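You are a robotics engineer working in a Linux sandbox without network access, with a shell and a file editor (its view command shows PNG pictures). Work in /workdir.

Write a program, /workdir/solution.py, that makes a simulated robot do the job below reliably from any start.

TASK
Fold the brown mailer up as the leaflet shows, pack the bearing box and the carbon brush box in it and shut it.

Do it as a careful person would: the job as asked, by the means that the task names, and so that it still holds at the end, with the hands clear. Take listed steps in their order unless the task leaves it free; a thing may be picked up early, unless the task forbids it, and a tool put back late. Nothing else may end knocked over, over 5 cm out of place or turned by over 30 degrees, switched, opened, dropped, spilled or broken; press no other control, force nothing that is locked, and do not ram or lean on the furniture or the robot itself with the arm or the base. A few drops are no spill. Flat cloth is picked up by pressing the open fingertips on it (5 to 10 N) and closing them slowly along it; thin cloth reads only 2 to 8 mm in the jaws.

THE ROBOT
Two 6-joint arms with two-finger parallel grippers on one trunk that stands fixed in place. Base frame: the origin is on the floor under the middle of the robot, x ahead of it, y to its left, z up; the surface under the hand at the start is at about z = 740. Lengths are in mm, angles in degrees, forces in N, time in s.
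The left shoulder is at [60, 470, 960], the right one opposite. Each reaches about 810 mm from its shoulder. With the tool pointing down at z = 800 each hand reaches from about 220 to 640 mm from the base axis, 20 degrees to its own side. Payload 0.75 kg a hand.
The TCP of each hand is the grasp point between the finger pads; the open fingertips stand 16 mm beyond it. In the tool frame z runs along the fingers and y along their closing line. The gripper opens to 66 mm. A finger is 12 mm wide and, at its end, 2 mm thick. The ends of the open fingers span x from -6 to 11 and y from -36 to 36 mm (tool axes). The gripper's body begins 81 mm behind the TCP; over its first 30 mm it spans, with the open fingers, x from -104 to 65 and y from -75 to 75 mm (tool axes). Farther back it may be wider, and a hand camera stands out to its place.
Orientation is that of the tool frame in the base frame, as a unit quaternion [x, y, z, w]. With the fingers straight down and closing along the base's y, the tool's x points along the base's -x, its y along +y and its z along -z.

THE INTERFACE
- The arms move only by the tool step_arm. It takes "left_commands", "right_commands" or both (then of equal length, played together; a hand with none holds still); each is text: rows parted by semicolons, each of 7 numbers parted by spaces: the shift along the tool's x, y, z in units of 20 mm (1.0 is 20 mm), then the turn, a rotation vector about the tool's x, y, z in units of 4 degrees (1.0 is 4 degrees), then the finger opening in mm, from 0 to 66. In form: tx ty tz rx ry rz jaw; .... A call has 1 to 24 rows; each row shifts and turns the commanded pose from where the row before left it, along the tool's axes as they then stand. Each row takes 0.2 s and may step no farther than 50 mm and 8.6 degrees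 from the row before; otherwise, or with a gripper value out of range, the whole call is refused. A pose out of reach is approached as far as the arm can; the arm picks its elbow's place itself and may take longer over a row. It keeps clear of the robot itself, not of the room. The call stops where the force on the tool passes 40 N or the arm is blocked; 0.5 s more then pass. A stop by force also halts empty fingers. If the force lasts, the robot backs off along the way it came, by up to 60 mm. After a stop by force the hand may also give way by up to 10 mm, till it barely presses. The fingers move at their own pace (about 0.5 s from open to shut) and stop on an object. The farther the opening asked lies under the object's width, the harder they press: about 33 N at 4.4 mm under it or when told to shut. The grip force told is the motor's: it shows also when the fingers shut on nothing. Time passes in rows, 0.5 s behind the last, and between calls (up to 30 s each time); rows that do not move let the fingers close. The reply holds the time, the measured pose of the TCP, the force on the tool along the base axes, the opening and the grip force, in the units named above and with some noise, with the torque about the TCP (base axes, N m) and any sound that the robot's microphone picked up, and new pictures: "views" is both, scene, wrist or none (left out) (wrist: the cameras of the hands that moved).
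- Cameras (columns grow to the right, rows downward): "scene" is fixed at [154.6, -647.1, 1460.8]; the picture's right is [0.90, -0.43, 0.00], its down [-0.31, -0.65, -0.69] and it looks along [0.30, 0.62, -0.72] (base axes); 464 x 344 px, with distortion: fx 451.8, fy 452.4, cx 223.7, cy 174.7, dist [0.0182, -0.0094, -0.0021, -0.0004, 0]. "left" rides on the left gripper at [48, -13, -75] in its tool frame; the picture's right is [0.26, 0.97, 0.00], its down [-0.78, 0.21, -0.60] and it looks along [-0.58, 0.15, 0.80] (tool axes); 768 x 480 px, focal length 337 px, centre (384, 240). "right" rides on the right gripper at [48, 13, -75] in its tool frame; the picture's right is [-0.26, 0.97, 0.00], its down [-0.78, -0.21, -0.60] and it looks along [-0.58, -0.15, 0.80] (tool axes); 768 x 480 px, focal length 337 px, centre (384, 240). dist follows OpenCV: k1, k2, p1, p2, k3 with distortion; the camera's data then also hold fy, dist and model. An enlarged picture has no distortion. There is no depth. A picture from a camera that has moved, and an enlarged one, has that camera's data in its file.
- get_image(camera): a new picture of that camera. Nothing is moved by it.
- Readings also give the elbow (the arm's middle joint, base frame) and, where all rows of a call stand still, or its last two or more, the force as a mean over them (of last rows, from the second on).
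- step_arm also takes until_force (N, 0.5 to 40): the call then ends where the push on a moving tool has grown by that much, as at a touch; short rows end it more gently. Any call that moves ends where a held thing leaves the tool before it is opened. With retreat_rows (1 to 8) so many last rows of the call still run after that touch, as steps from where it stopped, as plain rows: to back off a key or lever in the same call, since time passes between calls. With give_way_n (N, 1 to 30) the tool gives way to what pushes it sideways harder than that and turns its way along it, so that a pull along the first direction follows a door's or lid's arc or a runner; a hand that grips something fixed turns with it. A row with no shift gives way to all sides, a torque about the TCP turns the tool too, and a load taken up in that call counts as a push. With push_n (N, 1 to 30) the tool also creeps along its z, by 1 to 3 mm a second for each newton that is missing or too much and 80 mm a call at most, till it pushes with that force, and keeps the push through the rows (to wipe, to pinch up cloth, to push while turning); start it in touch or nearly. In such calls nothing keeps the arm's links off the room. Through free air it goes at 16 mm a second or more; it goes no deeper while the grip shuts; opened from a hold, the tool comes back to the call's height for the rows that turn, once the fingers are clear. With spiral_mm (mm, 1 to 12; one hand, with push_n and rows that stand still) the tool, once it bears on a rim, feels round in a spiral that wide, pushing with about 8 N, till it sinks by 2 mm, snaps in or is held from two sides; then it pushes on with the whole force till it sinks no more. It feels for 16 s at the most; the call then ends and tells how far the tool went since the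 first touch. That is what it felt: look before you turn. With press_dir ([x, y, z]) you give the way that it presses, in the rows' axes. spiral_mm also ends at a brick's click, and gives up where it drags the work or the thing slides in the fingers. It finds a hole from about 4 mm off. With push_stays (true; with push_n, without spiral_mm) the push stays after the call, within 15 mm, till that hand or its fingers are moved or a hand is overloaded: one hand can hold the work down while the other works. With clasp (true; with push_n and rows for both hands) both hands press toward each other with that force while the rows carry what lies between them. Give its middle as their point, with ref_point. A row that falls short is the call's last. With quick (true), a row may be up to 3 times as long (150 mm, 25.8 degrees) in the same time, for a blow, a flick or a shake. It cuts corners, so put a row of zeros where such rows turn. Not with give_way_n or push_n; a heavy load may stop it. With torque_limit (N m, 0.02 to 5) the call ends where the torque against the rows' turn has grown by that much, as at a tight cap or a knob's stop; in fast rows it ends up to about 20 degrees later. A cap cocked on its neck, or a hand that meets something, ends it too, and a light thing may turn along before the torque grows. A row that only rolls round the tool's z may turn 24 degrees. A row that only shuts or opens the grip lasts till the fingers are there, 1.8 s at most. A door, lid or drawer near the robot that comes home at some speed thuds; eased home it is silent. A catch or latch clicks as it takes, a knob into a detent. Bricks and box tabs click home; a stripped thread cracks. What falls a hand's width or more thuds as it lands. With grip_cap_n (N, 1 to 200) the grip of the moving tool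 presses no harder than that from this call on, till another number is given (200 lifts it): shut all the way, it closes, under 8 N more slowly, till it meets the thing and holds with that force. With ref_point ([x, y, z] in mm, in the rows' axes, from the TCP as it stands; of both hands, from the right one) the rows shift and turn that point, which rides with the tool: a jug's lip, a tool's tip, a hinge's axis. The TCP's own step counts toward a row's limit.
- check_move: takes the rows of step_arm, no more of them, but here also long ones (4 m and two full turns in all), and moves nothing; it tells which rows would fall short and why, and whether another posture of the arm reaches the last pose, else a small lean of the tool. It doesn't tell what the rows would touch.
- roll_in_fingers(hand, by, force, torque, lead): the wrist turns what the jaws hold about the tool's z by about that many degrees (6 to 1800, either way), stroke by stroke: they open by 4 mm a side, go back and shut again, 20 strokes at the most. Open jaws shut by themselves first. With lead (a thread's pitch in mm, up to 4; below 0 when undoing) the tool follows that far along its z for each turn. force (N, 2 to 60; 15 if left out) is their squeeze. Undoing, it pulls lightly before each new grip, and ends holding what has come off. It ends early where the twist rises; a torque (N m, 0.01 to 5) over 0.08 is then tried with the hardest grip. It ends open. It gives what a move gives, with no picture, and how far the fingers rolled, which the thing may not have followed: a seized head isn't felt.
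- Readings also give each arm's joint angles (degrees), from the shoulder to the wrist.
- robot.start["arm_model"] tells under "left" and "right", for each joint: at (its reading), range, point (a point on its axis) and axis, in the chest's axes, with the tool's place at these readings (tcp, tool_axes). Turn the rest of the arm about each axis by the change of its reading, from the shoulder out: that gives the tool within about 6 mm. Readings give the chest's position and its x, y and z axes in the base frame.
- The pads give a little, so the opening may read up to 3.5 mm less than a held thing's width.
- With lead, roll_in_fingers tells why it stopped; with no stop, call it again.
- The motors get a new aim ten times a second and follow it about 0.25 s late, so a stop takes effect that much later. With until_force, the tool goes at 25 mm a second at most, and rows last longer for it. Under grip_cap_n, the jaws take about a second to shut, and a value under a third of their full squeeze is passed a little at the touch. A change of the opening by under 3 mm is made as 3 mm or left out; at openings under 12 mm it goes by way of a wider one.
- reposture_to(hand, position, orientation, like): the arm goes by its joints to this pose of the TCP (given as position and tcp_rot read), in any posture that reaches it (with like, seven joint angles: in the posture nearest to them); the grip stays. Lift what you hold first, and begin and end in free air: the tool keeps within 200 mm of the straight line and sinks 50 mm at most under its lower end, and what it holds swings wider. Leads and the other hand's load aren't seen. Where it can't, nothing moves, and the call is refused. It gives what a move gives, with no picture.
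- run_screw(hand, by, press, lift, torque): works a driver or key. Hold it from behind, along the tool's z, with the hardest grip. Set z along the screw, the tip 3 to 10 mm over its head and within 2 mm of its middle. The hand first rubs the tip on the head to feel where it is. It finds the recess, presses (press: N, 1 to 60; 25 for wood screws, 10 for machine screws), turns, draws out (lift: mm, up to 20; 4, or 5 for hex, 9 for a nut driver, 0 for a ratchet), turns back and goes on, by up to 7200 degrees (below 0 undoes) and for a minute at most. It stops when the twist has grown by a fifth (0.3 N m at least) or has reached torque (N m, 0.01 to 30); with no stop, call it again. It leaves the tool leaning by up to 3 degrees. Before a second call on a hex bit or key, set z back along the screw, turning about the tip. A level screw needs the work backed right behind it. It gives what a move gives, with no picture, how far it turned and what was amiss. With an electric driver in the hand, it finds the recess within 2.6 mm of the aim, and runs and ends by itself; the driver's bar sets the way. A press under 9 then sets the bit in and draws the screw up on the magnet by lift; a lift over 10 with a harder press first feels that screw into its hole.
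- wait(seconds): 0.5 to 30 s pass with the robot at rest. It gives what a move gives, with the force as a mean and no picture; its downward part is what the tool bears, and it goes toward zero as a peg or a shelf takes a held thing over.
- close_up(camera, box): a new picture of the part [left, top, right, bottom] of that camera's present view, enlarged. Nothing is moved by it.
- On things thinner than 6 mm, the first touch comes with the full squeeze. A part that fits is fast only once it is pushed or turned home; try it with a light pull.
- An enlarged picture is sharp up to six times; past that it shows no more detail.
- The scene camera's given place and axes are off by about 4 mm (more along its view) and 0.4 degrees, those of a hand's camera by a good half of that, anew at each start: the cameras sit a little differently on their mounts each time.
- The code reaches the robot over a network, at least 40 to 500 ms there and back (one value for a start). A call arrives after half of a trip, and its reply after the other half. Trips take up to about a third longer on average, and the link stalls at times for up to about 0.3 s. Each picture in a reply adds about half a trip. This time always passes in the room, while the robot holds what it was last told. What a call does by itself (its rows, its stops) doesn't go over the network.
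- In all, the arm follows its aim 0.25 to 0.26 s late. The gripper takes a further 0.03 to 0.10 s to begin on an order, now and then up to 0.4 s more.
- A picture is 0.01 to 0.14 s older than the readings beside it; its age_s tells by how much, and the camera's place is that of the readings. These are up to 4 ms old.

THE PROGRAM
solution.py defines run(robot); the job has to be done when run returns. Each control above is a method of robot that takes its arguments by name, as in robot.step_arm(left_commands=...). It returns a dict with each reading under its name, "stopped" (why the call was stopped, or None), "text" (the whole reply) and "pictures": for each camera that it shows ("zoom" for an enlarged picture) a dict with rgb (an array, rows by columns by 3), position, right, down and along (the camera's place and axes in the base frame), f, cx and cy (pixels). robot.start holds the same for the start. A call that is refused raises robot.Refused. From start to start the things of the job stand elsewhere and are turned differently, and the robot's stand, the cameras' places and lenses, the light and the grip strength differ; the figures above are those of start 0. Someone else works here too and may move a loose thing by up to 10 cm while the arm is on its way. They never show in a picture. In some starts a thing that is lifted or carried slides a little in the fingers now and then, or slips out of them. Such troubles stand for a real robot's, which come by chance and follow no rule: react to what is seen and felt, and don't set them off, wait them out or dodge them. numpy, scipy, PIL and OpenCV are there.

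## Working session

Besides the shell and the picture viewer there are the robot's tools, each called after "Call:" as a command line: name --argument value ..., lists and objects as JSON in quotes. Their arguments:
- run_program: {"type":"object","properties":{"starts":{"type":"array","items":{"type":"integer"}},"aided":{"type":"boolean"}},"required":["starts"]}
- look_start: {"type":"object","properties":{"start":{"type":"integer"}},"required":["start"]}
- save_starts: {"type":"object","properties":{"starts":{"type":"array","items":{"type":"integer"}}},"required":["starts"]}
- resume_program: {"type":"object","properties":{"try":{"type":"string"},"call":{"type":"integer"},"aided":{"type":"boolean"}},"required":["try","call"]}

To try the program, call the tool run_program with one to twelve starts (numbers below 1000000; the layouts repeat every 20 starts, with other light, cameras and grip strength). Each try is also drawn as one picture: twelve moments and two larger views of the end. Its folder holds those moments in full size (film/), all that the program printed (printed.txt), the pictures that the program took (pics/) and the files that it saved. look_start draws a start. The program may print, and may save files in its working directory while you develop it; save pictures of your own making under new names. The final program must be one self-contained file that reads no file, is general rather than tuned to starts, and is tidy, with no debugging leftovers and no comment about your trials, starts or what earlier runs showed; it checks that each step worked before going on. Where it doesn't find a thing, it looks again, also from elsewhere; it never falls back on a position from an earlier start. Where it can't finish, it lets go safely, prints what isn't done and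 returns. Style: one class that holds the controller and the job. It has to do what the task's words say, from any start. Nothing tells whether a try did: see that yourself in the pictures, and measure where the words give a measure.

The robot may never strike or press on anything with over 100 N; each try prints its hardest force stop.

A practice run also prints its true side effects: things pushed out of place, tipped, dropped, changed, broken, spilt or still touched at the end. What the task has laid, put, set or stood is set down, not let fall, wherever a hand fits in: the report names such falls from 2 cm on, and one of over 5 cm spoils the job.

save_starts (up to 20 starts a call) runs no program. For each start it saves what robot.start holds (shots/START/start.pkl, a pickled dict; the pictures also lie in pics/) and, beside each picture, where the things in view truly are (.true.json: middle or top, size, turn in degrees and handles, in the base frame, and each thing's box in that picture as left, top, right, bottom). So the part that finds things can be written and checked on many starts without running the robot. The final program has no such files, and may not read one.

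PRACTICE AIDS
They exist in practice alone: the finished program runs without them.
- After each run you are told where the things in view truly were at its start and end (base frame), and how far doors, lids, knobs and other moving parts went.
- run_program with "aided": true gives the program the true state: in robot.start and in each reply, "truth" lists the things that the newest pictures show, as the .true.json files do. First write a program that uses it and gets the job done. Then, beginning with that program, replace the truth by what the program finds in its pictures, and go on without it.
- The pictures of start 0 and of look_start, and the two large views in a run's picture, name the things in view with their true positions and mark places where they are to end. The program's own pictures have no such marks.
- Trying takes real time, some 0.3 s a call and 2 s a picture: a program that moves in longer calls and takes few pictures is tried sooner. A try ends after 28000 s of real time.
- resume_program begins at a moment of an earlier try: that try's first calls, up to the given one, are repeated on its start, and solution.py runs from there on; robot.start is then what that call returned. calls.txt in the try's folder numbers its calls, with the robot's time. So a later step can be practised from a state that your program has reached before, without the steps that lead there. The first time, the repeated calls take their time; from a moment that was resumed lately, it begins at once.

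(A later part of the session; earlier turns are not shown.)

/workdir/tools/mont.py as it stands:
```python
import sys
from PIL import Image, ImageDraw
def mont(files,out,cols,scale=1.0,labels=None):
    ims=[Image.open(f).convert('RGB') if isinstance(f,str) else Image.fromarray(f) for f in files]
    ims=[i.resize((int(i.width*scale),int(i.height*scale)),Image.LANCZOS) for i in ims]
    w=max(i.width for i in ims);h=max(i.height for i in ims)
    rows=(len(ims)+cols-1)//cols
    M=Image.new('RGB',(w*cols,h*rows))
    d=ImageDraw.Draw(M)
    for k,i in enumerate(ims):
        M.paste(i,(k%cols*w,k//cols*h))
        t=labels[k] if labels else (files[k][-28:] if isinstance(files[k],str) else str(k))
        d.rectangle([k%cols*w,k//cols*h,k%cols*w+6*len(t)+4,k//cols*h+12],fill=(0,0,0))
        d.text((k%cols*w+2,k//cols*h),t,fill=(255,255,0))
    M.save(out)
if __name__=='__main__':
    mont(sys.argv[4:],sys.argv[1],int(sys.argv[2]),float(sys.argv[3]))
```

Call:
resume_program --try "runs/010_start17" --call 42 --aided true

```text
start 17: the program crashed; ended at 83 s after 11 calls; force stops 0; side effects: none; picture: runs/020_start17/film.png
truly, at the start (base frame, mm): brown mailer middle [345.0, 23.0, 741.0], turned -87.0 degrees; bearing box middle [443.0, 352.0, 749.0], turned 171.0 degrees; brown mailer inside top [349.0, 24.0, 743.0], turned -87.0 degrees; carbon brush box middle [431.0, -275.0, 748.0], turned 22.0 degrees; brown mailer right outer wall middle [352.0, -97.0, 741.0], turned to -0.0 degrees (shut 90.0, open 0.0); brown mailer right wall top middle [354.0, -128.0, 741.0], turned to 0.0 degrees (shut 90.0, open 0.0); brown mailer right inner wall middle [356.0, -159.0, 741.0], turned to 0.0 degrees (shut 90.0, open 0.0); brown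 mailer right front ear middle [269.0, -96.0, 741.0], turned to -0.0 degrees (shut 90.0, open 0.0); brown mailer right back ear middle [434.0, -86.0, 741.0], turned to 0.0 degrees (shut 90.0, open 0.0); brown mailer front wall middle [262.0, 19.0, 741.0], turned to 0.0 degrees (shut 90.0, open 0.0); brown mailer back wall middle [429.0, 28.0, 741.0], turned to -0.0 degrees (shut 90.0, open 0.0); brown mailer left inner wall middle [335.0, 205.0, 741.0], turned to 0.0 degrees (shut 90.0, open 0.0); brown mailer right lid wing middle [518.0, -69.0, 741.0], turned to 0.0 degrees (shut 90.0, open 0.0); brown mailer left wall top middle [337.0, 175.0, 741.0], turned to 0.0 degrees (shut 90.0, open 0.0); brown mailer left back ear middle [421.0, 143.0, 741.0], turned to 0.0 degrees (shut 90.0, open 0.0); brown mailer left outer wall middle [338.0, 144.0, 741.0], turned to -0.0 degrees (shut 90.0, open 0.0)
truly, at the end (base frame, mm): brown mailer middle [341.0, 21.0, 742.0], turned -88.0 degrees; bearing box middle [443.0, 352.0, 749.0], turned 171.0 degrees; brown mailer inside top [345.0, 21.0, 743.0], turned -88.0 degrees; carbon brush box middle [431.0, -275.0, 748.0], turned 22.0 degrees; brown mailer right back ear middle [427.0, -92.0, 742.0], turned to 0.0 degrees (shut 90.0, open 0.0); brown mailer right lid wing middle [511.0, -77.0, 742.0], turned to -0.0 degrees (shut 90.0, open 0.0); brown mailer right outer wall middle [344.0, -100.0, 742.0], turned to -0.0 degrees (shut 90.0, open 0.0); brown mailer back wall middle [425.0, 23.0, 742.0], turned to 0.0 degrees (shut 90.0, open 0.0); brown mailer right wall top middle [345.0, -131.0, 742.0], turned to -0.0 degrees (shut 90.0, open 0.0); brown mailer lid middle [507.0, 25.0, 742.0], turned to 0.0 degrees (shut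 90.0, open 0.0); brown mailer right inner wall middle [346.0, -161.0, 742.0], turned to -0.0 degrees (shut 90.0, open 0.0); brown mailer tuck flap middle [586.0, 27.0, 742.0], turned to -0.1 degrees (shut 90.0, open 0.0); brown mailer right front ear middle [261.0, -96.0, 742.0], turned to 0.0 degrees (shut 90.0, open 0.0); brown mailer front wall middle [257.0, 19.0, 742.0], turned to 0.0 degrees (shut 90.0, open 0.0); brown mailer left lid wing middle [506.0, 127.0, 742.0], turned to -0.0 degrees (shut 90.0, open 0.0); brown mailer left back ear middle [420.0, 138.0, 742.0], turned to 0.0 degrees (shut 90.0, open 0.0)
truly, parts that move: brown mailer right outer wall turns from 90 (shut) to 0 (open) degrees: -0 at the start, -0 to 0.2 on the way, -0 at the end; brown mailer right wall top turns from 90 (shut) to 0 (open) degrees: 0 at the start, 0 to 0 on the way, -0 at the end; brown mailer right inner wall turns from 90 (shut) to 0 (open) degrees: 0 at the start, 0 to 0 on the way, -0 at the end; brown mailer right front ear turns from 90 (shut) to 0 (open) degrees: -0 at the start, -0 to -0 on the way, 0 at the end; brown mailer right back ear turns from 90 (shut) to 0 (open) degrees: 0 at the start, -0.1 to 0 on the way, 0 at the end; brown mailer front wall turns from 90 (shut) to 0 (open) degrees: 0 at the start, 0 to 0 on the way, 0 at the end; brown mailer back wall turns from 90 (shut) to 0 (open) degrees: -0 at the start, -0 to 0.6 on the way, 0 at the end; brown mailer left inner wall turns from 90 (shut) to 0 (open) degrees: 0 at the start, 0 to 0 on the way, 0 at the end
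47 closed w41.0 f12.6  box[345, 23, 742]-87  r:(112.1,67.6,2.9) F(-6,10,15)
49 a45 w32.5 f0.2  box[343, 21, 742]-88  r:(114.5,59.5,3.2) F(-4,5,12)
53 off w66.0 f0.0  box[341, 21, 742]-88  r:(112.1,64.7,74.2) F(0,-1,-3)
MARK a call 53
Traceback (most recent call last):
  File "solution.py", line 6, in run
    d.mark('a'); assert d.truth['brown mailer back wall']['now']>6
                        ^^^^^^^^^^^^^^^^^^^^^^^^^^^^^^^^^^^^^^^^^^
AssertionError
```

```bash
cd /workdir && ls dev tools runs && wc -l dev/*.py
```

```text
dev:
__pycache__
base.py
calib.py
core.py
dbg.py
exp.py
flat.py

runs:
002_start0
003_start13
004_start15
004_start2
004_start7
005_start13
006_start15
007_start15
008_start15
009_start15
010_start17
011_start15
011_start17
011_start3
012_start17
013_start17
014_start17
015_start17
016_start17
017_start17
018_start17
019_start17
020_start17

tools:
a1.py
a2.py
cal1.py
cal2.py
cal3.py
env.py
force.py
grip.py
kp.py
lag.py
lag2.py
mont.py
rect.py
v.py
   84 dev/base.py
   38 dev/calib.py
  318 dev/core.py
   61 dev/dbg.py
   24 dev/exp.py
   65 dev/flat.py
  590 total
```

```bash
cd /workdir && cat dev/core.py
```

```text
import cv2
import numpy as np
from scipy import ndimage

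HANDS = ("left", "right")
SIDE = {"left": -1, "right": 1}
JOINTS = [0, 1, 3, 4, 5, 6]
TABLE = 740.0
EX, EY, EZ = np.eye(3)
DOWN = np.diag([-1.0, 1.0, -1.0])


def vec(*values):
    return np.array(values, float)


def unit(v):
    v = np.asarray(v, float)
    return v / np.linalg.norm(v)


def turn(degrees):
    """Rotation matrix of a rotation vector given in degrees."""
    return cv2.Rodrigues(np.radians(np.asarray(degrees, float)))[0]


def turn_of(R):
    """Rotation vector, in degrees, of a rotation matrix."""
    w = vec(R[2, 1] - R[1, 2], R[0, 2] - R[2, 0], R[1, 0] - R[0, 1]) / 2
    if np.trace(R) > 2.9:
        s = np.linalg.norm(w)
        return np.degrees(w * (np.arcsin(s) / s if s > 1e-9 else 1))
    return np.degrees(cv2.Rodrigues(np.ascontiguousarray(R))[0].ravel())


def frame(R=np.eye(3), p=(0, 0, 0)):
    T = np.eye(4)
    T[:3, :3], T[:3, 3] = R, p
    return T


def nudge(x):
    """Frame of a shift x[:3] in mm and a turn x[3:6] in degrees."""
    return frame(turn(x[3:6]), x[:3])


def offset_of(T):
    return np.r_[T[:3, 3], turn_of(T[:3, :3])]


def inverse(T):
    return frame(T[:3, :3].T, -T[:3, :3].T @ T[:3, 3])


def apply(T, points):
    return np.asarray(points, float) @ T[:3, :3].T + T[:3, 3]


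def about(axis, point, degrees):
    R = turn(np.asarray(axis, float) * degrees)
    return frame(R, point - R @ point)


def square(M):
    u, _, v = np.linalg.svd(np.asarray(M, float))
    return u @ v


def from_quaternion(q):
    q = unit(q) * (1 if q[3] >= 0 else -1)
    s = np.linalg.norm(q[:3])
    return turn(q[:3] / max(s, 1e-12) * np.degrees(2 * np.arctan2(s, q[3])))


def to_quaternion(R):
    w = np.radians(turn_of(R))
    a = np.linalg.norm(w)
    return [*(w / max(a, 1e-12) * np.sin(a / 2)), np.cos(a / 2)]


def heading(azimuth, tilt):
    """Direction that leans by tilt from straight down toward azimuth."""
    a, t = np.radians([azimuth, tilt])
    return vec(np.sin(t) * np.cos(a), np.sin(t) * np.sin(a), -np.cos(t))


def aim(z, x=None, y=None):
    """Tool axes with the fingers along z, and x or y as near as can be to the one given."""
    z = unit(z)
    y = unit(np.cross(z, x)) if x is not None else np.cross(z, unit(np.cross(y, z)))
    return np.stack([np.cross(y, z), y, z], 1)


def blend(A, B, f):
    return frame(A[:3, :3] @ turn(f * turn_of(A[:3, :3].T @ B[:3, :3])), A[:3, 3] + f * (B[:3, 3] - A[:3, 3]))


def jacobian(f, x, h=0.01):
    r = f(x)
    return r, np.stack([(f(x + h * e) - r) / h for e in np.eye(len(x))], 1)


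def camera_frame(picture):
    return frame(square(np.array([picture["right"], picture["down"], picture["along"]]).T), picture["position"])


def project(picture, C, points):
    d = (np.asarray(points, float) - C[:3, 3]) @ C[:3, :3]
    z = np.maximum(d[..., 2], 1.0)
    x, y = d[..., 0] / z, d[..., 1] / z
    if picture.get("dist") is not None and len(picture["dist"]) == 5:
        k1, k2, p1, p2, k3 = picture["dist"]
        r = np.minimum(x * x + y * y, 2.0)
        s = 1 + r * (k1 + r * (k2 + r * k3))
        x, y = x * s + 2 * p1 * x * y + p2 * (r + 2 * x * x), y * s + p1 * (r + 2 * y * y) + 2 * p2 * x * y
    return np.stack([picture["cx"] + picture["f"] * x, picture["cy"] + picture.get("fy", picture["f"]) * y], -1)


def sample(image, uv):
    return ndimage.map_coordinates(image, [uv[..., 1], uv[..., 0]], order=1, mode="nearest")


# Spread of an arm's errors: joint zeros, foot, camera mount, upper arm and forearm length.
ARM_SPREAD = np.r_[1.5, 1.0, 1.0, 3, 3, 3, 4, 4, 4, 0.5, 0.5, 0.5, 3, 3, 3, 0.25, 0.25, 0.25, 1.5, 1.5]
# How far each joint sags (degrees) and how far its friction holds it back: unloaded, and for each N m of weight.
SAG = np.array([[0, 0.135, 0, 0, 0, -0.1], [0, 0.136, 0.074, 0.54, 0.26, 3.7]])
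FRICTION = np.array([[0.19, 0.546, 0.46, 0.2, 0.23, 0.23], [0, 0.066, 0, 0, 0.08, 0]])
# Stiffness of the joints, N m a degree.
STIFFNESS = np.radians([130.0, 265.0, 250.0, 60.0, 115.0, 30.0])
TIP = vec(5, 0, 16)
NO_FORCE = np.zeros(3)


class Failed(Exception):
    pass


class Core:
    def __init__(self, robot):
        self.robot = robot
        self.reply = dict(robot.start)
        self.model = {}
        for hand in HANDS:
            m = robot.start["arm_model"][hand]
            chest = vec(0, 0, round(robot.start["chest position"][2]))
            self.model[hand] = dict(
                zero=np.array(m["at"])[JOINTS], range=np.array(m["range"])[JOINTS],
                points=np.array(m["point"])[JOINTS] + chest, axes=np.array([unit(m["axis"][j]) for j in JOINTS]),
                tool=frame(square(np.array(m["tool_axes"]).T), m["tcp"] + chest))
        self.mount = {h: inverse(self.reading(h)) @ camera_frame(robot.start["pictures"][h]) for h in HANDS}
        for h in HANDS:
            s = SIDE[h]
            self.mount[h] = frame(aim([-0.5777, -0.1548 * s, 0.8014], x=[-0.2588 * s, 0.9659, 0]), [47.6, 12.8 * s, -74.5])
        self.errors = {h: np.zeros(20) for h in HANDS}
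        self.bias = {h: np.zeros(6) for h in HANDS}
        self.command = {h: self.reading(h) for h in HANDS}
        self.goal = {h: self.joints(h) for h in HANDS}
        self.way = {h: np.zeros(6) for h in HANDS}
        self.sprung = dict(self.goal)
        self.force = {h: NO_FORCE for h in HANDS}
        self.jaw = {h: 66.0 for h in HANDS}

    # ---------------------------------------------------------------- arms

    def reading(self, hand):
        return frame(from_quaternion(self.reply[hand + "_tcp_rot"]), self.reply[hand + "_position"])

    def chain(self, hand, q, errors=None):
        """Tool frame and Jacobian (mm and degrees a degree): as the motors reckon, or with the arm's errors."""
        m = self.model[hand]
        T = np.eye(4)
        if errors is not None:
            q = q + errors[:6]
            middle = frame(p=(350, 0, 800))
            T = middle @ nudge(errors[6:12]) @ inverse(middle)
        axes, points = np.zeros((6, 3)), np.zeros((6, 3))
        for j in range(6):
            if errors is not None and j in (2, 4):
                link = unit(m["points"][j] - m["points"][j // 2])
                T = T @ frame(p=link * errors[17 + j // 2])
            axes[j], points[j] = T[:3, :3] @ m["axes"][j], apply(T, m["points"][j])
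            T = T @ about(m["axes"][j], m["points"][j], q[j] - m["zero"][j])
        T = T @ m["tool"]
        return T, np.vstack([np.radians(np.cross(axes, T[:3, 3] - points)).T, axes.T])

    def loads(self, hand, q, force):
        """Torques on the joints (N m): of the arm's weight, and those that push the fingertips with that force."""
        m = self.model[hand]
        T, axes, points = np.eye(4), np.zeros((6, 3)), np.zeros((6, 3))
        for j in range(6):
            axes[j], points[j] = T[:3, :3] @ m["axes"][j], apply(T, m["points"][j])
            T = T @ about(m["axes"][j], m["points"][j], q[j] - m["zero"][j])
        T = T @ m["tool"]

        def torque(at, load):
            return (axes * np.cross(at - points, load)).sum(1) / 1000

        masses = (1.0, 1, points[1:3].mean(0)), (0.94, 2, points[2:5:2].mean(0)), (1.125, 5, apply(T, [-10, 0, -110]))
        weight = sum((np.arange(6) <= last) * torque(at, -9.81 * kg * EZ) for kg, last, at in masses)
        return weight, torque(apply(T, TIP), force)

    def order(self, hand, q, force):
        """The command that brings the joints to q against their weight, their friction and a push."""
        weight, push = self.loads(hand, q, force)
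        sprung = q + push / STIFFNESS
        self.way[hand] = np.clip(self.way[hand] + (sprung - self.sprung[hand]) / 0.06, -1, 1)
        self.goal[hand], self.sprung[hand], self.force[hand] = q, sprung, force
        friction = self.way[hand] * (FRICTION[0] + FRICTION[1] * np.abs(weight - push))
        return self.chain(hand, sprung + friction - SAG[0] - SAG[1] * weight - self.bias[hand])[0]

    def solve(self, hand, T, q, errors=None):
        """Joint readings near q that bring the tool to T, or None."""
        q, weight = q.copy(), vec(1, 1, 1, 3, 3, 3)
        for _ in range(50):
            now, J = self.chain(hand, q, errors)
            miss = weight * np.r_[T[:3, 3] - now[:3, 3], turn_of(T[:3, :3] @ now[:3, :3].T)]
            if np.abs(miss).max() < 0.02:
                low, high = self.model[hand]["range"].T
                return q if np.all((q > low + 3) & (q < high - 3)) else None
            J = J * weight[:, None]
            step = np.linalg.solve(J.T @ J + 1e-3 * np.eye(6), J.T @ miss)
            q += step * min(1, 15 / np.abs(step).max())
        return None

    def joints(self, hand):
        """The joint readings, sharpened by the finer reading of the tool's place."""
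        q = np.array(self.reply[hand + "_joint angles"])[JOINTS]
        T, J = self.chain(hand, q)
        J = J[:3]
        return q + J.T @ np.linalg.solve(J @ J.T + 6 * np.eye(3), np.array(self.reply[hand + "_position"]) - T[:3, 3])

    def tool(self, hand):
        """Where the tool truly is."""
        return self.chain(hand, self.joints(hand), self.errors[hand])[0]

    def aimed(self, hand):
        """Where the tool was last meant to go."""
        return self.chain(hand, self.goal[hand], self.errors[hand])[0]

    def eye(self, hand, q=None, errors=None):
        errors = self.errors[hand] if errors is None else errors
        q = self.joints(hand) if q is None else q
        return self.chain(hand, q, errors)[0] @ nudge(errors[12:18]) @ self.mount[hand]

    def call(self, name, **arguments):
        reply = getattr(self.robot, name)(**arguments)
        self.reply.update(reply)
        return reply

    def swing(self, hand, q):
        """Goes by the joints to q; this also tells exactly what the arm is commanded to."""
        T = self.order(hand, q.copy(), NO_FORCE)
        self.call("reposture_to", hand=hand, position=[float(v) for v in T[:3, 3]],
                  orientation=[float(v) for v in to_quaternion(T[:3, :3])], like=[float(v) for v in np.insert(q, 2, 0)])
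        self.command[hand] = T

    def track(self, hand, waypoints, step):
        """Rows of joint readings, jaw and force along straight lines through the (frame, jaw, force) waypoints."""
        q, here, before, rows = self.goal[hand], self.aimed(hand), self.force[hand], []
        for T, jaw, force in waypoints:
            gap = offset_of(inverse(here) @ T)
            n = int(np.ceil(max(np.linalg.norm(gap[:3]) / step, np.linalg.norm(gap[3:]) / min(5.0, step * 0.6),
                                np.linalg.norm(force - before) / 6, 1e-3)))
            for k in range(1, n + 1):
                after = self.solve(hand, blend(here, T, k / n), q, self.errors[hand])
                if after is None or np.abs(after - q).max() > 60:
                    raise Failed(f"the {hand} hand can't reach {np.round(T[:3, 3])}")
                parts = int(np.ceil(np.abs(after - q).max() / 12 + 1e-6))
                push = before + (force - before) * k / n
                rows += [(q + (after - q) * (i + 1) / parts, jaw, push) for i in range(parts)]
                q = after
            here, before = T, force
        return rows

    def play(self, tracks, views="none"):
        """Runs joint tracks, each joint commanded ahead by what its friction holds back."""
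        length = max(len(rows) for rows in tracks.values())
        texts = {hand: [] for hand in tracks}
        for k in range(length):
            steps = {}
            for hand, rows in tracks.items():
                q, self.jaw[hand], force = rows[min(k, len(rows) - 1)]
                steps[hand] = self.order(hand, q, force)
            gaps = [offset_of(inverse(self.command[h]) @ T) for h, T in steps.items()]
            parts = int(np.ceil(max(max(np.linalg.norm(g[:3]) / 48, np.linalg.norm(g[3:]) / 8.2, 0.1) for g in gaps)))
            for hand, T in steps.items():
                for i in range(parts):
                    after = blend(self.command[hand], T, 1 / (parts - i))
                    gap = offset_of(inverse(self.command[hand]) @ after)
                    texts[hand].append(" ".join(f"{v:.5f}" for v in [*gap[:3] / 20, *gap[3:] / 4, self.jaw[hand]]))
                    self.command[hand] = after
        length = len(texts[hand])
        for k in range(0, length, 24):
            rows = {h + "_commands": ";".join(t[k:k + 24]) for h, t in texts.items()}
            reply = self.call("step_arm", views=views if k + 24 >= length else "none", **rows)
            if reply["stopped"]:
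                for hand in tracks:
                    self.command[hand], self.force[hand] = self.reading(hand), NO_FORCE
                    self.goal[hand] = self.sprung[hand] = self.joints(hand)
                raise Failed("the move was stopped: " + str(reply["stopped"]))
        return reply

    def move(self, step=25, views="none", hold=0, **paths):
        """Moves the named hands through their waypoints."""
        tracks = {hand: self.track(hand, path, step) for hand, path in paths.items()}
        return self.play({hand: rows + rows[-1:] * hold for hand, rows in tracks.items()}, views)

    def settle(self, hand, within=0.8, tries=3):
        """In free air: learns the joints' bias and corrects until the tool is where it was meant to be."""
        want = self.goal[hand].copy()
        for _ in range(tries):
            q = self.joints(hand)
            tips = [apply(self.chain(hand, v)[0], TIP) for v in (q, want)]
            if np.linalg.norm(tips[0] - tips[1]) < within:
                return
            self.bias[hand] = np.clip(self.bias[hand] + 0.3 * np.clip(q - want, -0.3, 0.3), -0.25, 0.25)
            self.sprung[hand] = q
            self.play({hand: [(want, self.jaw[hand], NO_FORCE)]})
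```

```bash
cd /workdir && cat dev/dbg.py dev/exp.py solution.py
```

```text
import sys, pickle, os, glob, time
sys.path[:0]=['/workdir/dev','/workdir/tools']
import numpy as np
np.set_printoptions(suppress=True,precision=1,linewidth=200)
from core import *
SHORT={'front wall':'F','back wall':'B','lid':'L','tuck flap':'T'}
for s in('left','right'):
    for n,k in(('front ear','fe'),('back ear','be'),('outer wall','o'),('wall top','t'),('inner wall','i'),('lid wing','w')): SHORT[s+' '+n]=s[0]+k
def fmt(v,n=1): return '('+','.join(f'{x:.{n}f}' for x in v)+')'
class Debug:
    """logs every call with the controller's state, so that a resumed try can load it"""
    def call(self,name,**a):
        r=super().call(name,**a)
        self.ncall=getattr(self,'ncall',0)+1
        for t in r.get('truth') or []: self.truth[t['name']]=dict(t,call=self.ncall)
        self.fresh=[t['name'] for t in r.get('truth') or []] if r.get('pictures') else getattr(self,'fresh',[])
        with open('log.pkl','ab') as f: pickle.dump(dict(n=self.ncall,name=name,args=a,reply={k:v for k,v in r.items() if k!='pictures'},goal={h:self.goal[h].copy() for h in HANDS},command={h:self.command[h].copy() for h in HANDS},way={h:self.way[h].copy() for h in HANDS}),f)
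        for k,p in (r.get('pictures') or {}).items():
            os.makedirs('my',exist_ok=True)
            cv2.imwrite(f'my/{self.ncall:04d}_{k}.png',np.ascontiguousarray(np.asarray(p['rgb'])[:,:,::-1]))
            pickle.dump(({x:y for x,y in p.items() if x!='rgb'},self.state()),open(f'my/{self.ncall:04d}_{k}.pkl','wb'))
        return r
    def state(self): 
        d={k:v for k,v in self.__dict__.items() if k!='robot'}; d['reply']={k:v for k,v in self.reply.items() if k!='pictures'}; return d
    def mark(self,name):
        pickle.dump(self.state(),open(f'state_{name}.pkl','wb')); print(f'MARK {name} call {self.ncall}')
    @classmethod
    def begin(cls,robot,state=None):
        if state:
            s=cls.__new__(cls); s.__dict__.update(pickle.load(open(state,'rb'))); s.robot=robot; s.reply.update(robot.start); s.__dict__.pop('lag',0); s.__dict__.setdefault('sprung',dict(s.goal)); s.__dict__.setdefault('force',{h:NO_FORCE for h in HANDS}); s.__dict__.setdefault('bias',{h:np.zeros(6) for h in HANDS})
        else:
            s=cls(robot); s.truth={t['name']:dict(t,call=0) for t in robot.start.get('truth',[])}; s.ncall=0
        return s
    def true_box(self):
        t=self.truth['brown mailer']; return frame(turn([0,0,t['yaw']]),[t['centre'][0],t['centre'][1],740])
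    def angles_text(self):
        t=self.truth['brown mailer']
        return ' '.join(f"{SHORT[n[13:]]}{self.truth[n]['now']:.0f}" for n in sorted(self.fresh) if n[13:] in SHORT and abs(self.truth[n]['now'])>.6)+f" box{[int(v) for v in t['centre']]}{t['yaw']:.0f}"+(f" tilt{t['tilt']}" if t.get('tilt') else '')
    def peek(self,tag='',hands=(),zoom=True,wide=230,centre=(0,30,30)):
        c=self.robot.start['pictures']['scene'] if 'scene' in (self.robot.start.get('pictures') or {}) else None
        if c is not None: self.scam={k:v for k,v in c.items() if k!='rgb'}
        c=self.scam; C=camera_frame(c); P=apply(self.true_box(),centre); u=project(c,C,P); hw=wide*c['f']/np.linalg.norm(P-C[:3,3])
        b=[max(0,u[0]-hw),max(0,u[1]-hw*.75),min(464,u[0]+hw),min(344,u[1]+hw*.75)]
        self.call('close_up',camera='scene',box=[int(v) for v in b])
        self.say(tag,hands)
    def say(self,tag,hands):
        s=''
        for h in hands:
            B=inverse(self.box); s+=f" {h[0]}:{fmt(apply(B@self.tool(h),self.tip(h)))} F{fmt(B[:3,:3]@self.reply[h+'_force'],0)}"
        print(self.ncall,tag,self.angles_text(),s)
    def near(self,h,tag='',wide=70,hands=None):
        c=dict(f=337,cx=384,cy=240); u=project(c,self.mount[h],self.tip(h))
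        self.call('close_up',camera=h,box=[int(v) for v in (max(0,u[0]-wide),max(0,u[1]-wide*.625),min(768,u[0]+wide),min(480,u[1]+wide*.625))]); self.say(tag,hands or [h])
    def tip(self,h): return self.__dict__.setdefault('_tip',{}).get(h,vec(5,0,16))
    def at(self,h,p,R,finger=0,jaw=0,F=None):
        t=vec(5,finger*(jaw/2+.7),16); self.__dict__.setdefault('_tip',{})[h]=t
        T=self.box@frame(R,np.array(p,float)-R@t)
        return (T,jaw,NO_FORCE if F is None else self.box[:3,:3]@np.array(F,float))
    def sync_box(self,first=False):
        if first: self.W=self.box@inverse(self.true_box())
        else: self.box=self.W@self.true_box()
from dbg import *; from calib import *
L,R='left','right'
def cs(a): return np.cos(np.radians(a)),np.sin(np.radians(a))
class D(Debug,Calib):
    def pinch_roll(d,h,H,o,length,top,peak,A=20,inset=6):
        H=np.array(H,float); ax=np.cross(o,EZ); R0=aim(-EZ,y=-top*o); span=length-inset
        lean=-np.degrees(1.8/(span+3))
        def w(an,jaw,F=None,up=0,dl=0): return d.at(h,H+turn(ax*an)@(inset*o+1.5*EZ)+(1.5+up)*EZ,turn(ax*(an+lean+dl))@R0,top,jaw,F)
        j0=span+6; F=(0,0,-A)
        def look(t): d.call('get_image',camera=h); d.say(f"{t} w{d.reply[h+'_grip_width']} f{d.reply[h+'_finger_force']}",[h])
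        d.move(**{h:[w(0,j0,up=80),w(0,j0,up=6)]}); d.settle(h)
        d.move(**{h:[w(0,j0),w(0,j0,F=F)]},step=4)
        for k in range(4):
            j=span-7-3.2*k; dl=.5*k
            d.move(**{h:[w(0,j,F=F,dl=dl)]},step=4,hold=2); look('closed')
            if d.reply[h+'_finger_force']>7: break
        else: raise Failed('no pinch')
        d.move(**{h:[w(a,j,F=F,dl=dl) for a in np.linspace(0,peak,6)[1:]]},step=6); look(f'a{peak}')
        an=peak*.5
        d.move(**{h:[w(an,j,F=F),w(an,j,F=(0,0,-3))]},step=8); d.move(**{h:[w(an,66)]},hold=2); d.move(**{h:[w(an,66,up=70)]},step=15); look('off'); d.sync_box()
    def hold(d,h,p,Rh,up=60,A=12):
        x,y=p; d.move(**{h:[d.at(h,(x,y,up),Rh),d.at(h,(x,y,10),Rh)]}); d.move(**{h:[d.at(h,(x,y,3),Rh),d.at(h,(x,y,3),Rh,F=(0,0,-A))]},step=5); d.held=(x,y,Rh)
    def unhold(d,h,up=60):
        x,y,Rh=d.held; d.move(**{h:[d.at(h,(x,y,3),Rh),d.at(h,(x,y,12),Rh)]},step=5); d.move(**{h:[d.at(h,(x,y,up),Rh)]})
import sys; sys.path.insert(0,'/workdir/dev')
from exp import *
def run(robot):
    d=D.begin(robot,'/workdir/runs/010_start17/state_cal.pkl')
    d.pinch_roll(R,(111,56.5,0),EY,51.3,1,45,inset=9)
    d.mark('a'); assert d.truth['brown mailer back wall']['now']>6
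    Rl=aim(heading(0,50),x=-EY); d.hold(L,(-40,10),Rl)
    Rr=aim(heading(180,48),x=-EY)
    def arc(an,r=100,X=62): c,s=cs(an); return d.at(R,(X,56.5+r*c,1.5+r*s),Rr)
    d.move(right=[d.at(R,(160,150,80),Rr),d.at(R,(160,150,6),Rr),d.at(R,(110,150,6),Rr)],step=15); d.peek('under',[R])
    d.move(right=[arc(10,X=100),arc(20,X=80),arc(30,90,70)],step=8); d.peek('30',[R])
    for a0,a1 in((30,60),(60,100)):
        d.move(right=[arc(a,85) for a in range(a0+10,a1+1,10)],step=10); d.peek(a1,[R])
    d.move(right=[arc(a,85) for a in range(90,19,-10)],step=15); d.peek('rest')
    d.move(right=[arc(a,85) for a in range(30,101,10)],step=15); d.call('wait',seconds=30); d.peek('100 30s')
    d.move(right=[arc(a,85) for a in range(90,19,-10)],step=15); d.peek('rest')
    d.unhold(L); d.sync_box(); d.hold(L,(-175,10),Rl); d.mark('b')
    d.move(right=[arc(a,85) for a in range(30,91,10)],step=15); d.peek(90)
    for a0,a1 in((90,130),(130,160),(160,180)):
        d.move(right=[arc(a,75) for a in range(a0+10,a1+1,10)],step=10); d.peek(a1,[R])
    d.move(right=[arc(a,75) for a in range(170,49,-10)],step=15); d.peek('rest')
    d.mark('c')
```

```bash
cd /workdir && cat dev/calib.py dev/flat.py tools/v.py && ls start0/pics runs/020_start17 runs/020_start17/my && cat runs/020_start17/printed.txt
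```

```text
from core import *
import flat
PARK={'left':frame(DOWN,[300,400,980]),'right':frame(DOWN,[300,-400,980])}
# azimuth of lean (from the hand's own side, inward = 90), tilt, roll, where it looks (x,y toward own side), height
VIEWS=[(0,0,0,40,60,260),(200,25,-70,20,90,190),(100,45,-20,0,100,170),(60,30,-130,60,60,190),(270,15,-100,40,-20,200),(0,25,60,0,0,170),(130,35,70,60,0,170),(180,30,0,80,40,200)]
class Calib(Core):
    def park(self,hand):
        q=self.solve(hand,PARK[hand],vec(15,-15,120,0,75,15),self.errors[hand]); self.swing(hand,q)
    def calibrate(self):
        for h in HANDS: self.park(h)
        self.sights=[]; P,N,_=flat.outline()
        for h in HANDS:
            s=SIDE[h]
            for az,tilt,roll,dx,dy,hgt in VIEWS:
                R=aim(heading(s*az,tilt),x=turn([0,0,-s*roll])@-EX); look=R@vec(-.45,0,.89)
                cam=self.box[:3,3]+vec(dx,-s*dy,0)-look*hgt/-look[2]
                T=frame(R,cam-R@self.mount[h][:3,3]); T[2,3]=max(T[2,3],815)
                q=self.solve(h,T,vec(50,25,100,0,60,50+roll),self.errors[h])
                if q is None or abs(q[4])<10: print('skip',h,az,tilt,roll,q); continue
                self.swing(h,q); self.call('wait',seconds=.5)
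                pic=self.call('get_image',camera=h)['pictures'][h]; pic=dict(pic,rgb=np.asarray(pic['rgb'])); q=self.joints(h)
                C=inverse(self.box)@self.eye(h)
                R1,p1,info=flat.fit(pic,C[:3,:3],C[:3,3],P,N,wide=sum(v[0]==h for v in self.sights)<4)
                k=np.degrees(1/200); cov=info['cov']*np.outer(*[np.r_[k,k,k,1,1,1]]*2)*.5**2
                M=np.zeros((6,6)); M[:3,3:]=R1.T; M[3:,:3]=np.eye(3); cov=M@cov@M.T+np.diag([.25]*3+[.06]*3)**2
                self.sights.append((h,q,frame(R1,p1),np.linalg.cholesky(np.linalg.inv(cov)).T))
                miss=offset_of(inverse(C)@frame(R1,p1))
                self.adjust(); print(h[0],q.round(0),info['n'],'%.2f'%info['rms'],miss)
            self.park(h)
    def adjust(self):
        box=self.box
        def res(x):
            e=dict(left=x[:20],right=x[20:40]); B=inverse(box@nudge(np.r_[x[40:42],0,0,0,x[42]]))
            return np.concatenate([W@offset_of(inverse(C)@B@self.eye(h,q,e[h])) for h,q,C,W in self.sights]+[x[:40]/np.tile(ARM_SPREAD,2),x[40:]/vec(30,30,5)])
        x=np.r_[self.errors['left'],self.errors['right'],0,0,0]
        for _ in range(2):
            r,J=jacobian(res,x); x-=np.linalg.lstsq(J,r,rcond=None)[0]
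        self.errors=dict(left=x[:20],right=x[20:40]); self.box=box@nudge(np.r_[x[40:42],0,0,0,x[42]]); self.chi=res(x)
import numpy as np, cv2, json
from scipy.spatial.transform import Rotation as Rot
from scipy import ndimage as ndi
def load(f):
    c=json.load(open(f[:-4]+'.json')); c['rgb']=cv2.imread(f)[:,:,::-1].copy(); return c
def camRp(c):
    R=Rot.from_matrix(np.array([c['right'],c['down'],c['along']]).T).as_matrix(); return R,np.array(c['position'],float)
def proj(c,R,p,P):
    d=(P-p)@R; z=np.maximum(d[...,2],1e-3); x=d[...,0]/z;y=d[...,1]/z
    if c.get('dist') is not None and len(c['dist']):
        k1,k2,p1,p2,k3=c['dist']; r2=np.minimum(x*x+y*y,2); s=1+k1*r2+k2*r2*r2+k3*r2**3
        x,y=x*s+2*p1*x*y+p2*(r2+2*x*x), y*s+p1*(r2+2*y*y)+2*p2*x*y
    return np.stack([c['cx']+c['f']*x,c['cy']+c.get('fy',c['f'])*y],-1)
HALF=[(0,-100.5),(5.4,-102),(9.3,-106),(10.8,-111.4),(90,-111.4),(90,-109),(116.5,-107.5),(142,-93.5),(142,-63.5),(138,-59.6),None,(148.3,-57.7),(148.3,-54),(155.1,-53.6),(207.4,-50.7),(207.4,-42),None,(207.4,-18),(207.4,18),None,(207.4,42),(207.4,50.7),(155.1,53.6),(148.3,54),(148.3,57.7),None,(138,59.6),(142,63.5),(142,93.5),(116.5,107.5),(90,109),None,(89,115.3),(96,118.5),(104,125.5),(113,137.5),(127.3,160.5),(127.3,198),(82,214.5),(82,221.1),(77.3,221.1),(77.3,247.5),(75.6,256),(70.8,263),(63.7,267.8),(55.3,269.5),(0,269.5),None,
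 (84.1,17.9),(84.1,41.8),(89,41.8),(89,17.9),(84.1,17.9),None,(84.1,-41.8),(84.1,-17.9),(89,-17.9),(89,-41.8),(84.1,-41.8)]
def outline(step=4):
    P=[];N=[];S=[]
    for k,(a,b) in enumerate(zip(HALF,HALF[1:])):
        if a is None or b is None: continue
        a=np.array(a);b=np.array(b);L=np.linalg.norm(b-a);n=max(1,int(L/step));t=(b-a)/L
        for i in range(n):
            p=a+(b-a)*(i+.5)/n
            for s in(1,-1): P.append([s*p[0],p[1],3]);N.append([s*t[1],-t[0],0]);S.append(k)
    return np.array(P),np.array(N),np.array(S)
def samp(I,uv): return ndi.map_coordinates(I,[uv[...,1],uv[...,0]],order=1,mode='nearest')
def fit(c,R,p,P,N,wide=40,dbg=None):
    im=c['rgb'].astype(np.float32); F=im[...,0]-im[...,2]; V=cv2.GaussianBlur(im.max(2),(0,0),1)
    H,W=F.shape
    dark=(V<0.38*np.percentile(V,90)).astype(np.uint8); dark=cv2.morphologyEx(dark,cv2.MORPH_OPEN,np.ones((7,7))); dark=cv2.dilate(dark,np.ones((9,9)))
    def geo(R,p):
        uv=proj(c,R,p,P); t=proj(c,R,p,P+np.cross([0,0,1],N))-uv; n=np.stack([t[:,1],-t[:,0]],1); n/=np.linalg.norm(n,axis=1)[:,None]+1e-9
        n*=np.sign(((proj(c,R,p,P+N)-uv)*n).sum(1))[:,None]
        return uv,n
    def okf(uv): 
        o=(uv[...,0]>4)&(uv[...,0]<W-5)&(uv[...,1]>4)&(uv[...,1]<H-5)
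        return o&(dark[np.clip(uv[...,1].astype(int),0,H-1),np.clip(uv[...,0].astype(int),0,W-1)]==0)
    if wide:
        Fb=cv2.GaussianBlur(F,(0,0),4); gx=cv2.Sobel(Fb,-1,1,0);gy=cv2.Sobel(Fb,-1,0,1); best=(-1e9,)
        for rz in(-4,-2,0,2,4):
            for rx in np.arange(-7,7.1,1):
                for ry in np.arange(-7,7.1,1):
                    R1=R@Rot.from_rotvec(np.radians([rx,ry,rz])).as_matrix()
                    if rx==-7 and ry==-7: uv,n=geo(R1,p)
                    uv=proj(c,R1,p,P); o=okf(uv); u=uv[o].astype(int)
                    s=-(gx[u[:,1],u[:,0]]*n[o,0]+gy[u[:,1],u[:,0]]*n[o,1]).sum()
                    if s>best[0]: best=(s,R1)
        R=best[1]
    Fs=cv2.GaussianBlur(F,(0,0),.7)
    for rg in(14,10,7,5,3,3,2):
        uv,n=geo(R,p); s=np.arange(-rg-1,rg+1.01,.5)
        pr=samp(Fs,uv[:,None]+s[None,:,None]*n[:,None]); g=pr[:,:-2]-pr[:,2:]
        k=np.clip(g.argmax(1),1,g.shape[1]-2); i=np.arange(len(k)); a,b,cc=g[i,k-1],g[i,k],g[i,k+1]
        off=s[1:-1][k]+.5*np.clip(.5*(a-cc)/np.minimum(a-2*b+cc,-1e-6),-1,1)
        m=uv+off[:,None]*n; o=okf(uv)&okf(m)&(b>6)&(((P-p)@R[:,2])>20)
        for it in range(3):
            def res(x): return ((proj(c,R@Rot.from_rotvec(x[:3]/200).as_matrix(),p+x[3:],P[o])-m[o])*n[o]).sum(1)
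            r=res(np.zeros(6)); Jm=np.stack([(res(e*.01)-r)/.01 for e in np.eye(6)],1)
            w=1/(1+(r/(rg/4))**2); A=Jm.T@(Jm*w[:,None])+1e-2*np.eye(6); x=-np.linalg.solve(A,Jm.T@(w*r))
            R=R@Rot.from_rotvec(x[:3]/200).as_matrix(); p=p+x[3:]
    if dbg is not None:
        I=c['rgb'].copy()
        for q,oo in zip(proj(c,R,p,P),o):
            if abs(q).max()<2000: cv2.circle(I,(int(round(q[0])),int(round(q[1]))),1,(0,0,255) if oo else (255,0,0),-1)
        dbg.append(I)
    return R,p,dict(n=int(o.sum()),vis=int(okf(uv).sum()),rms=float(np.sqrt((w*r*r).sum()/w.sum())),cov=np.linalg.inv(A),o=o,r=r,m=m,nn=n)
import sys,glob; sys.path.insert(0,'tools')
from mont import mont
# v.py [run index from end or name] [kind] [cols] [scale] [from] [to] [stride]
a=sys.argv[1:]+[None]*8
run=sorted(glob.glob('runs/*'),key=lambda r:int(r[5:8]))[-int(a[0] or 1)] if not (a[0] or '').startswith('runs') else a[0]
fs=sorted(f for k in (a[1] or 'zoom').split(',') for f in glob.glob(f'{run}/my/*{k}.png'))
fs=[f for f in fs if int(a[4] or 0)<=int(f.split('/')[-1][:4])<=int(a[5] or 9999)][::int(a[6] or 1)]
mont(fs,'view/m.png',int(a[2] or 4),float(a[3] or 1),[f.split('/')[-1][:-4] for f in fs]); print(run,len(fs))
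runs/020_start17:
calls.txt
film
film.png
log.pkl
my
pics
printed.txt
solution.py
state_a.pkl

runs/020_start17/my:
0047_right.pkl
0047_right.png
0049_right.pkl
0049_right.png
0053_right.pkl
0053_right.png

start0/pics:
000_left.json
000_left.png
000_right.json
000_right.png
000_scene.json
000_scene.png
47 closed w41.0 f12.6  box[345, 23, 742]-87  r:(112.1,67.6,2.9) F(-6,10,15)
49 a45 w32.5 f0.2  box[343, 21, 742]-88  r:(114.5,59.5,3.2) F(-4,5,12)
53 off w66.0 f0.0  box[341, 21, 742]-88  r:(112.1,64.7,74.2) F(0,-1,-3)
MARK a call 53
Traceback (most recent call last):
  File "solution.py", line 6, in run
    d.mark('a'); assert d.truth['brown mailer back wall']['now']>6
                        ^^^^^^^^^^^^^^^^^^^^^^^^^^^^^^^^^^^^^^^^^^
AssertionError
```

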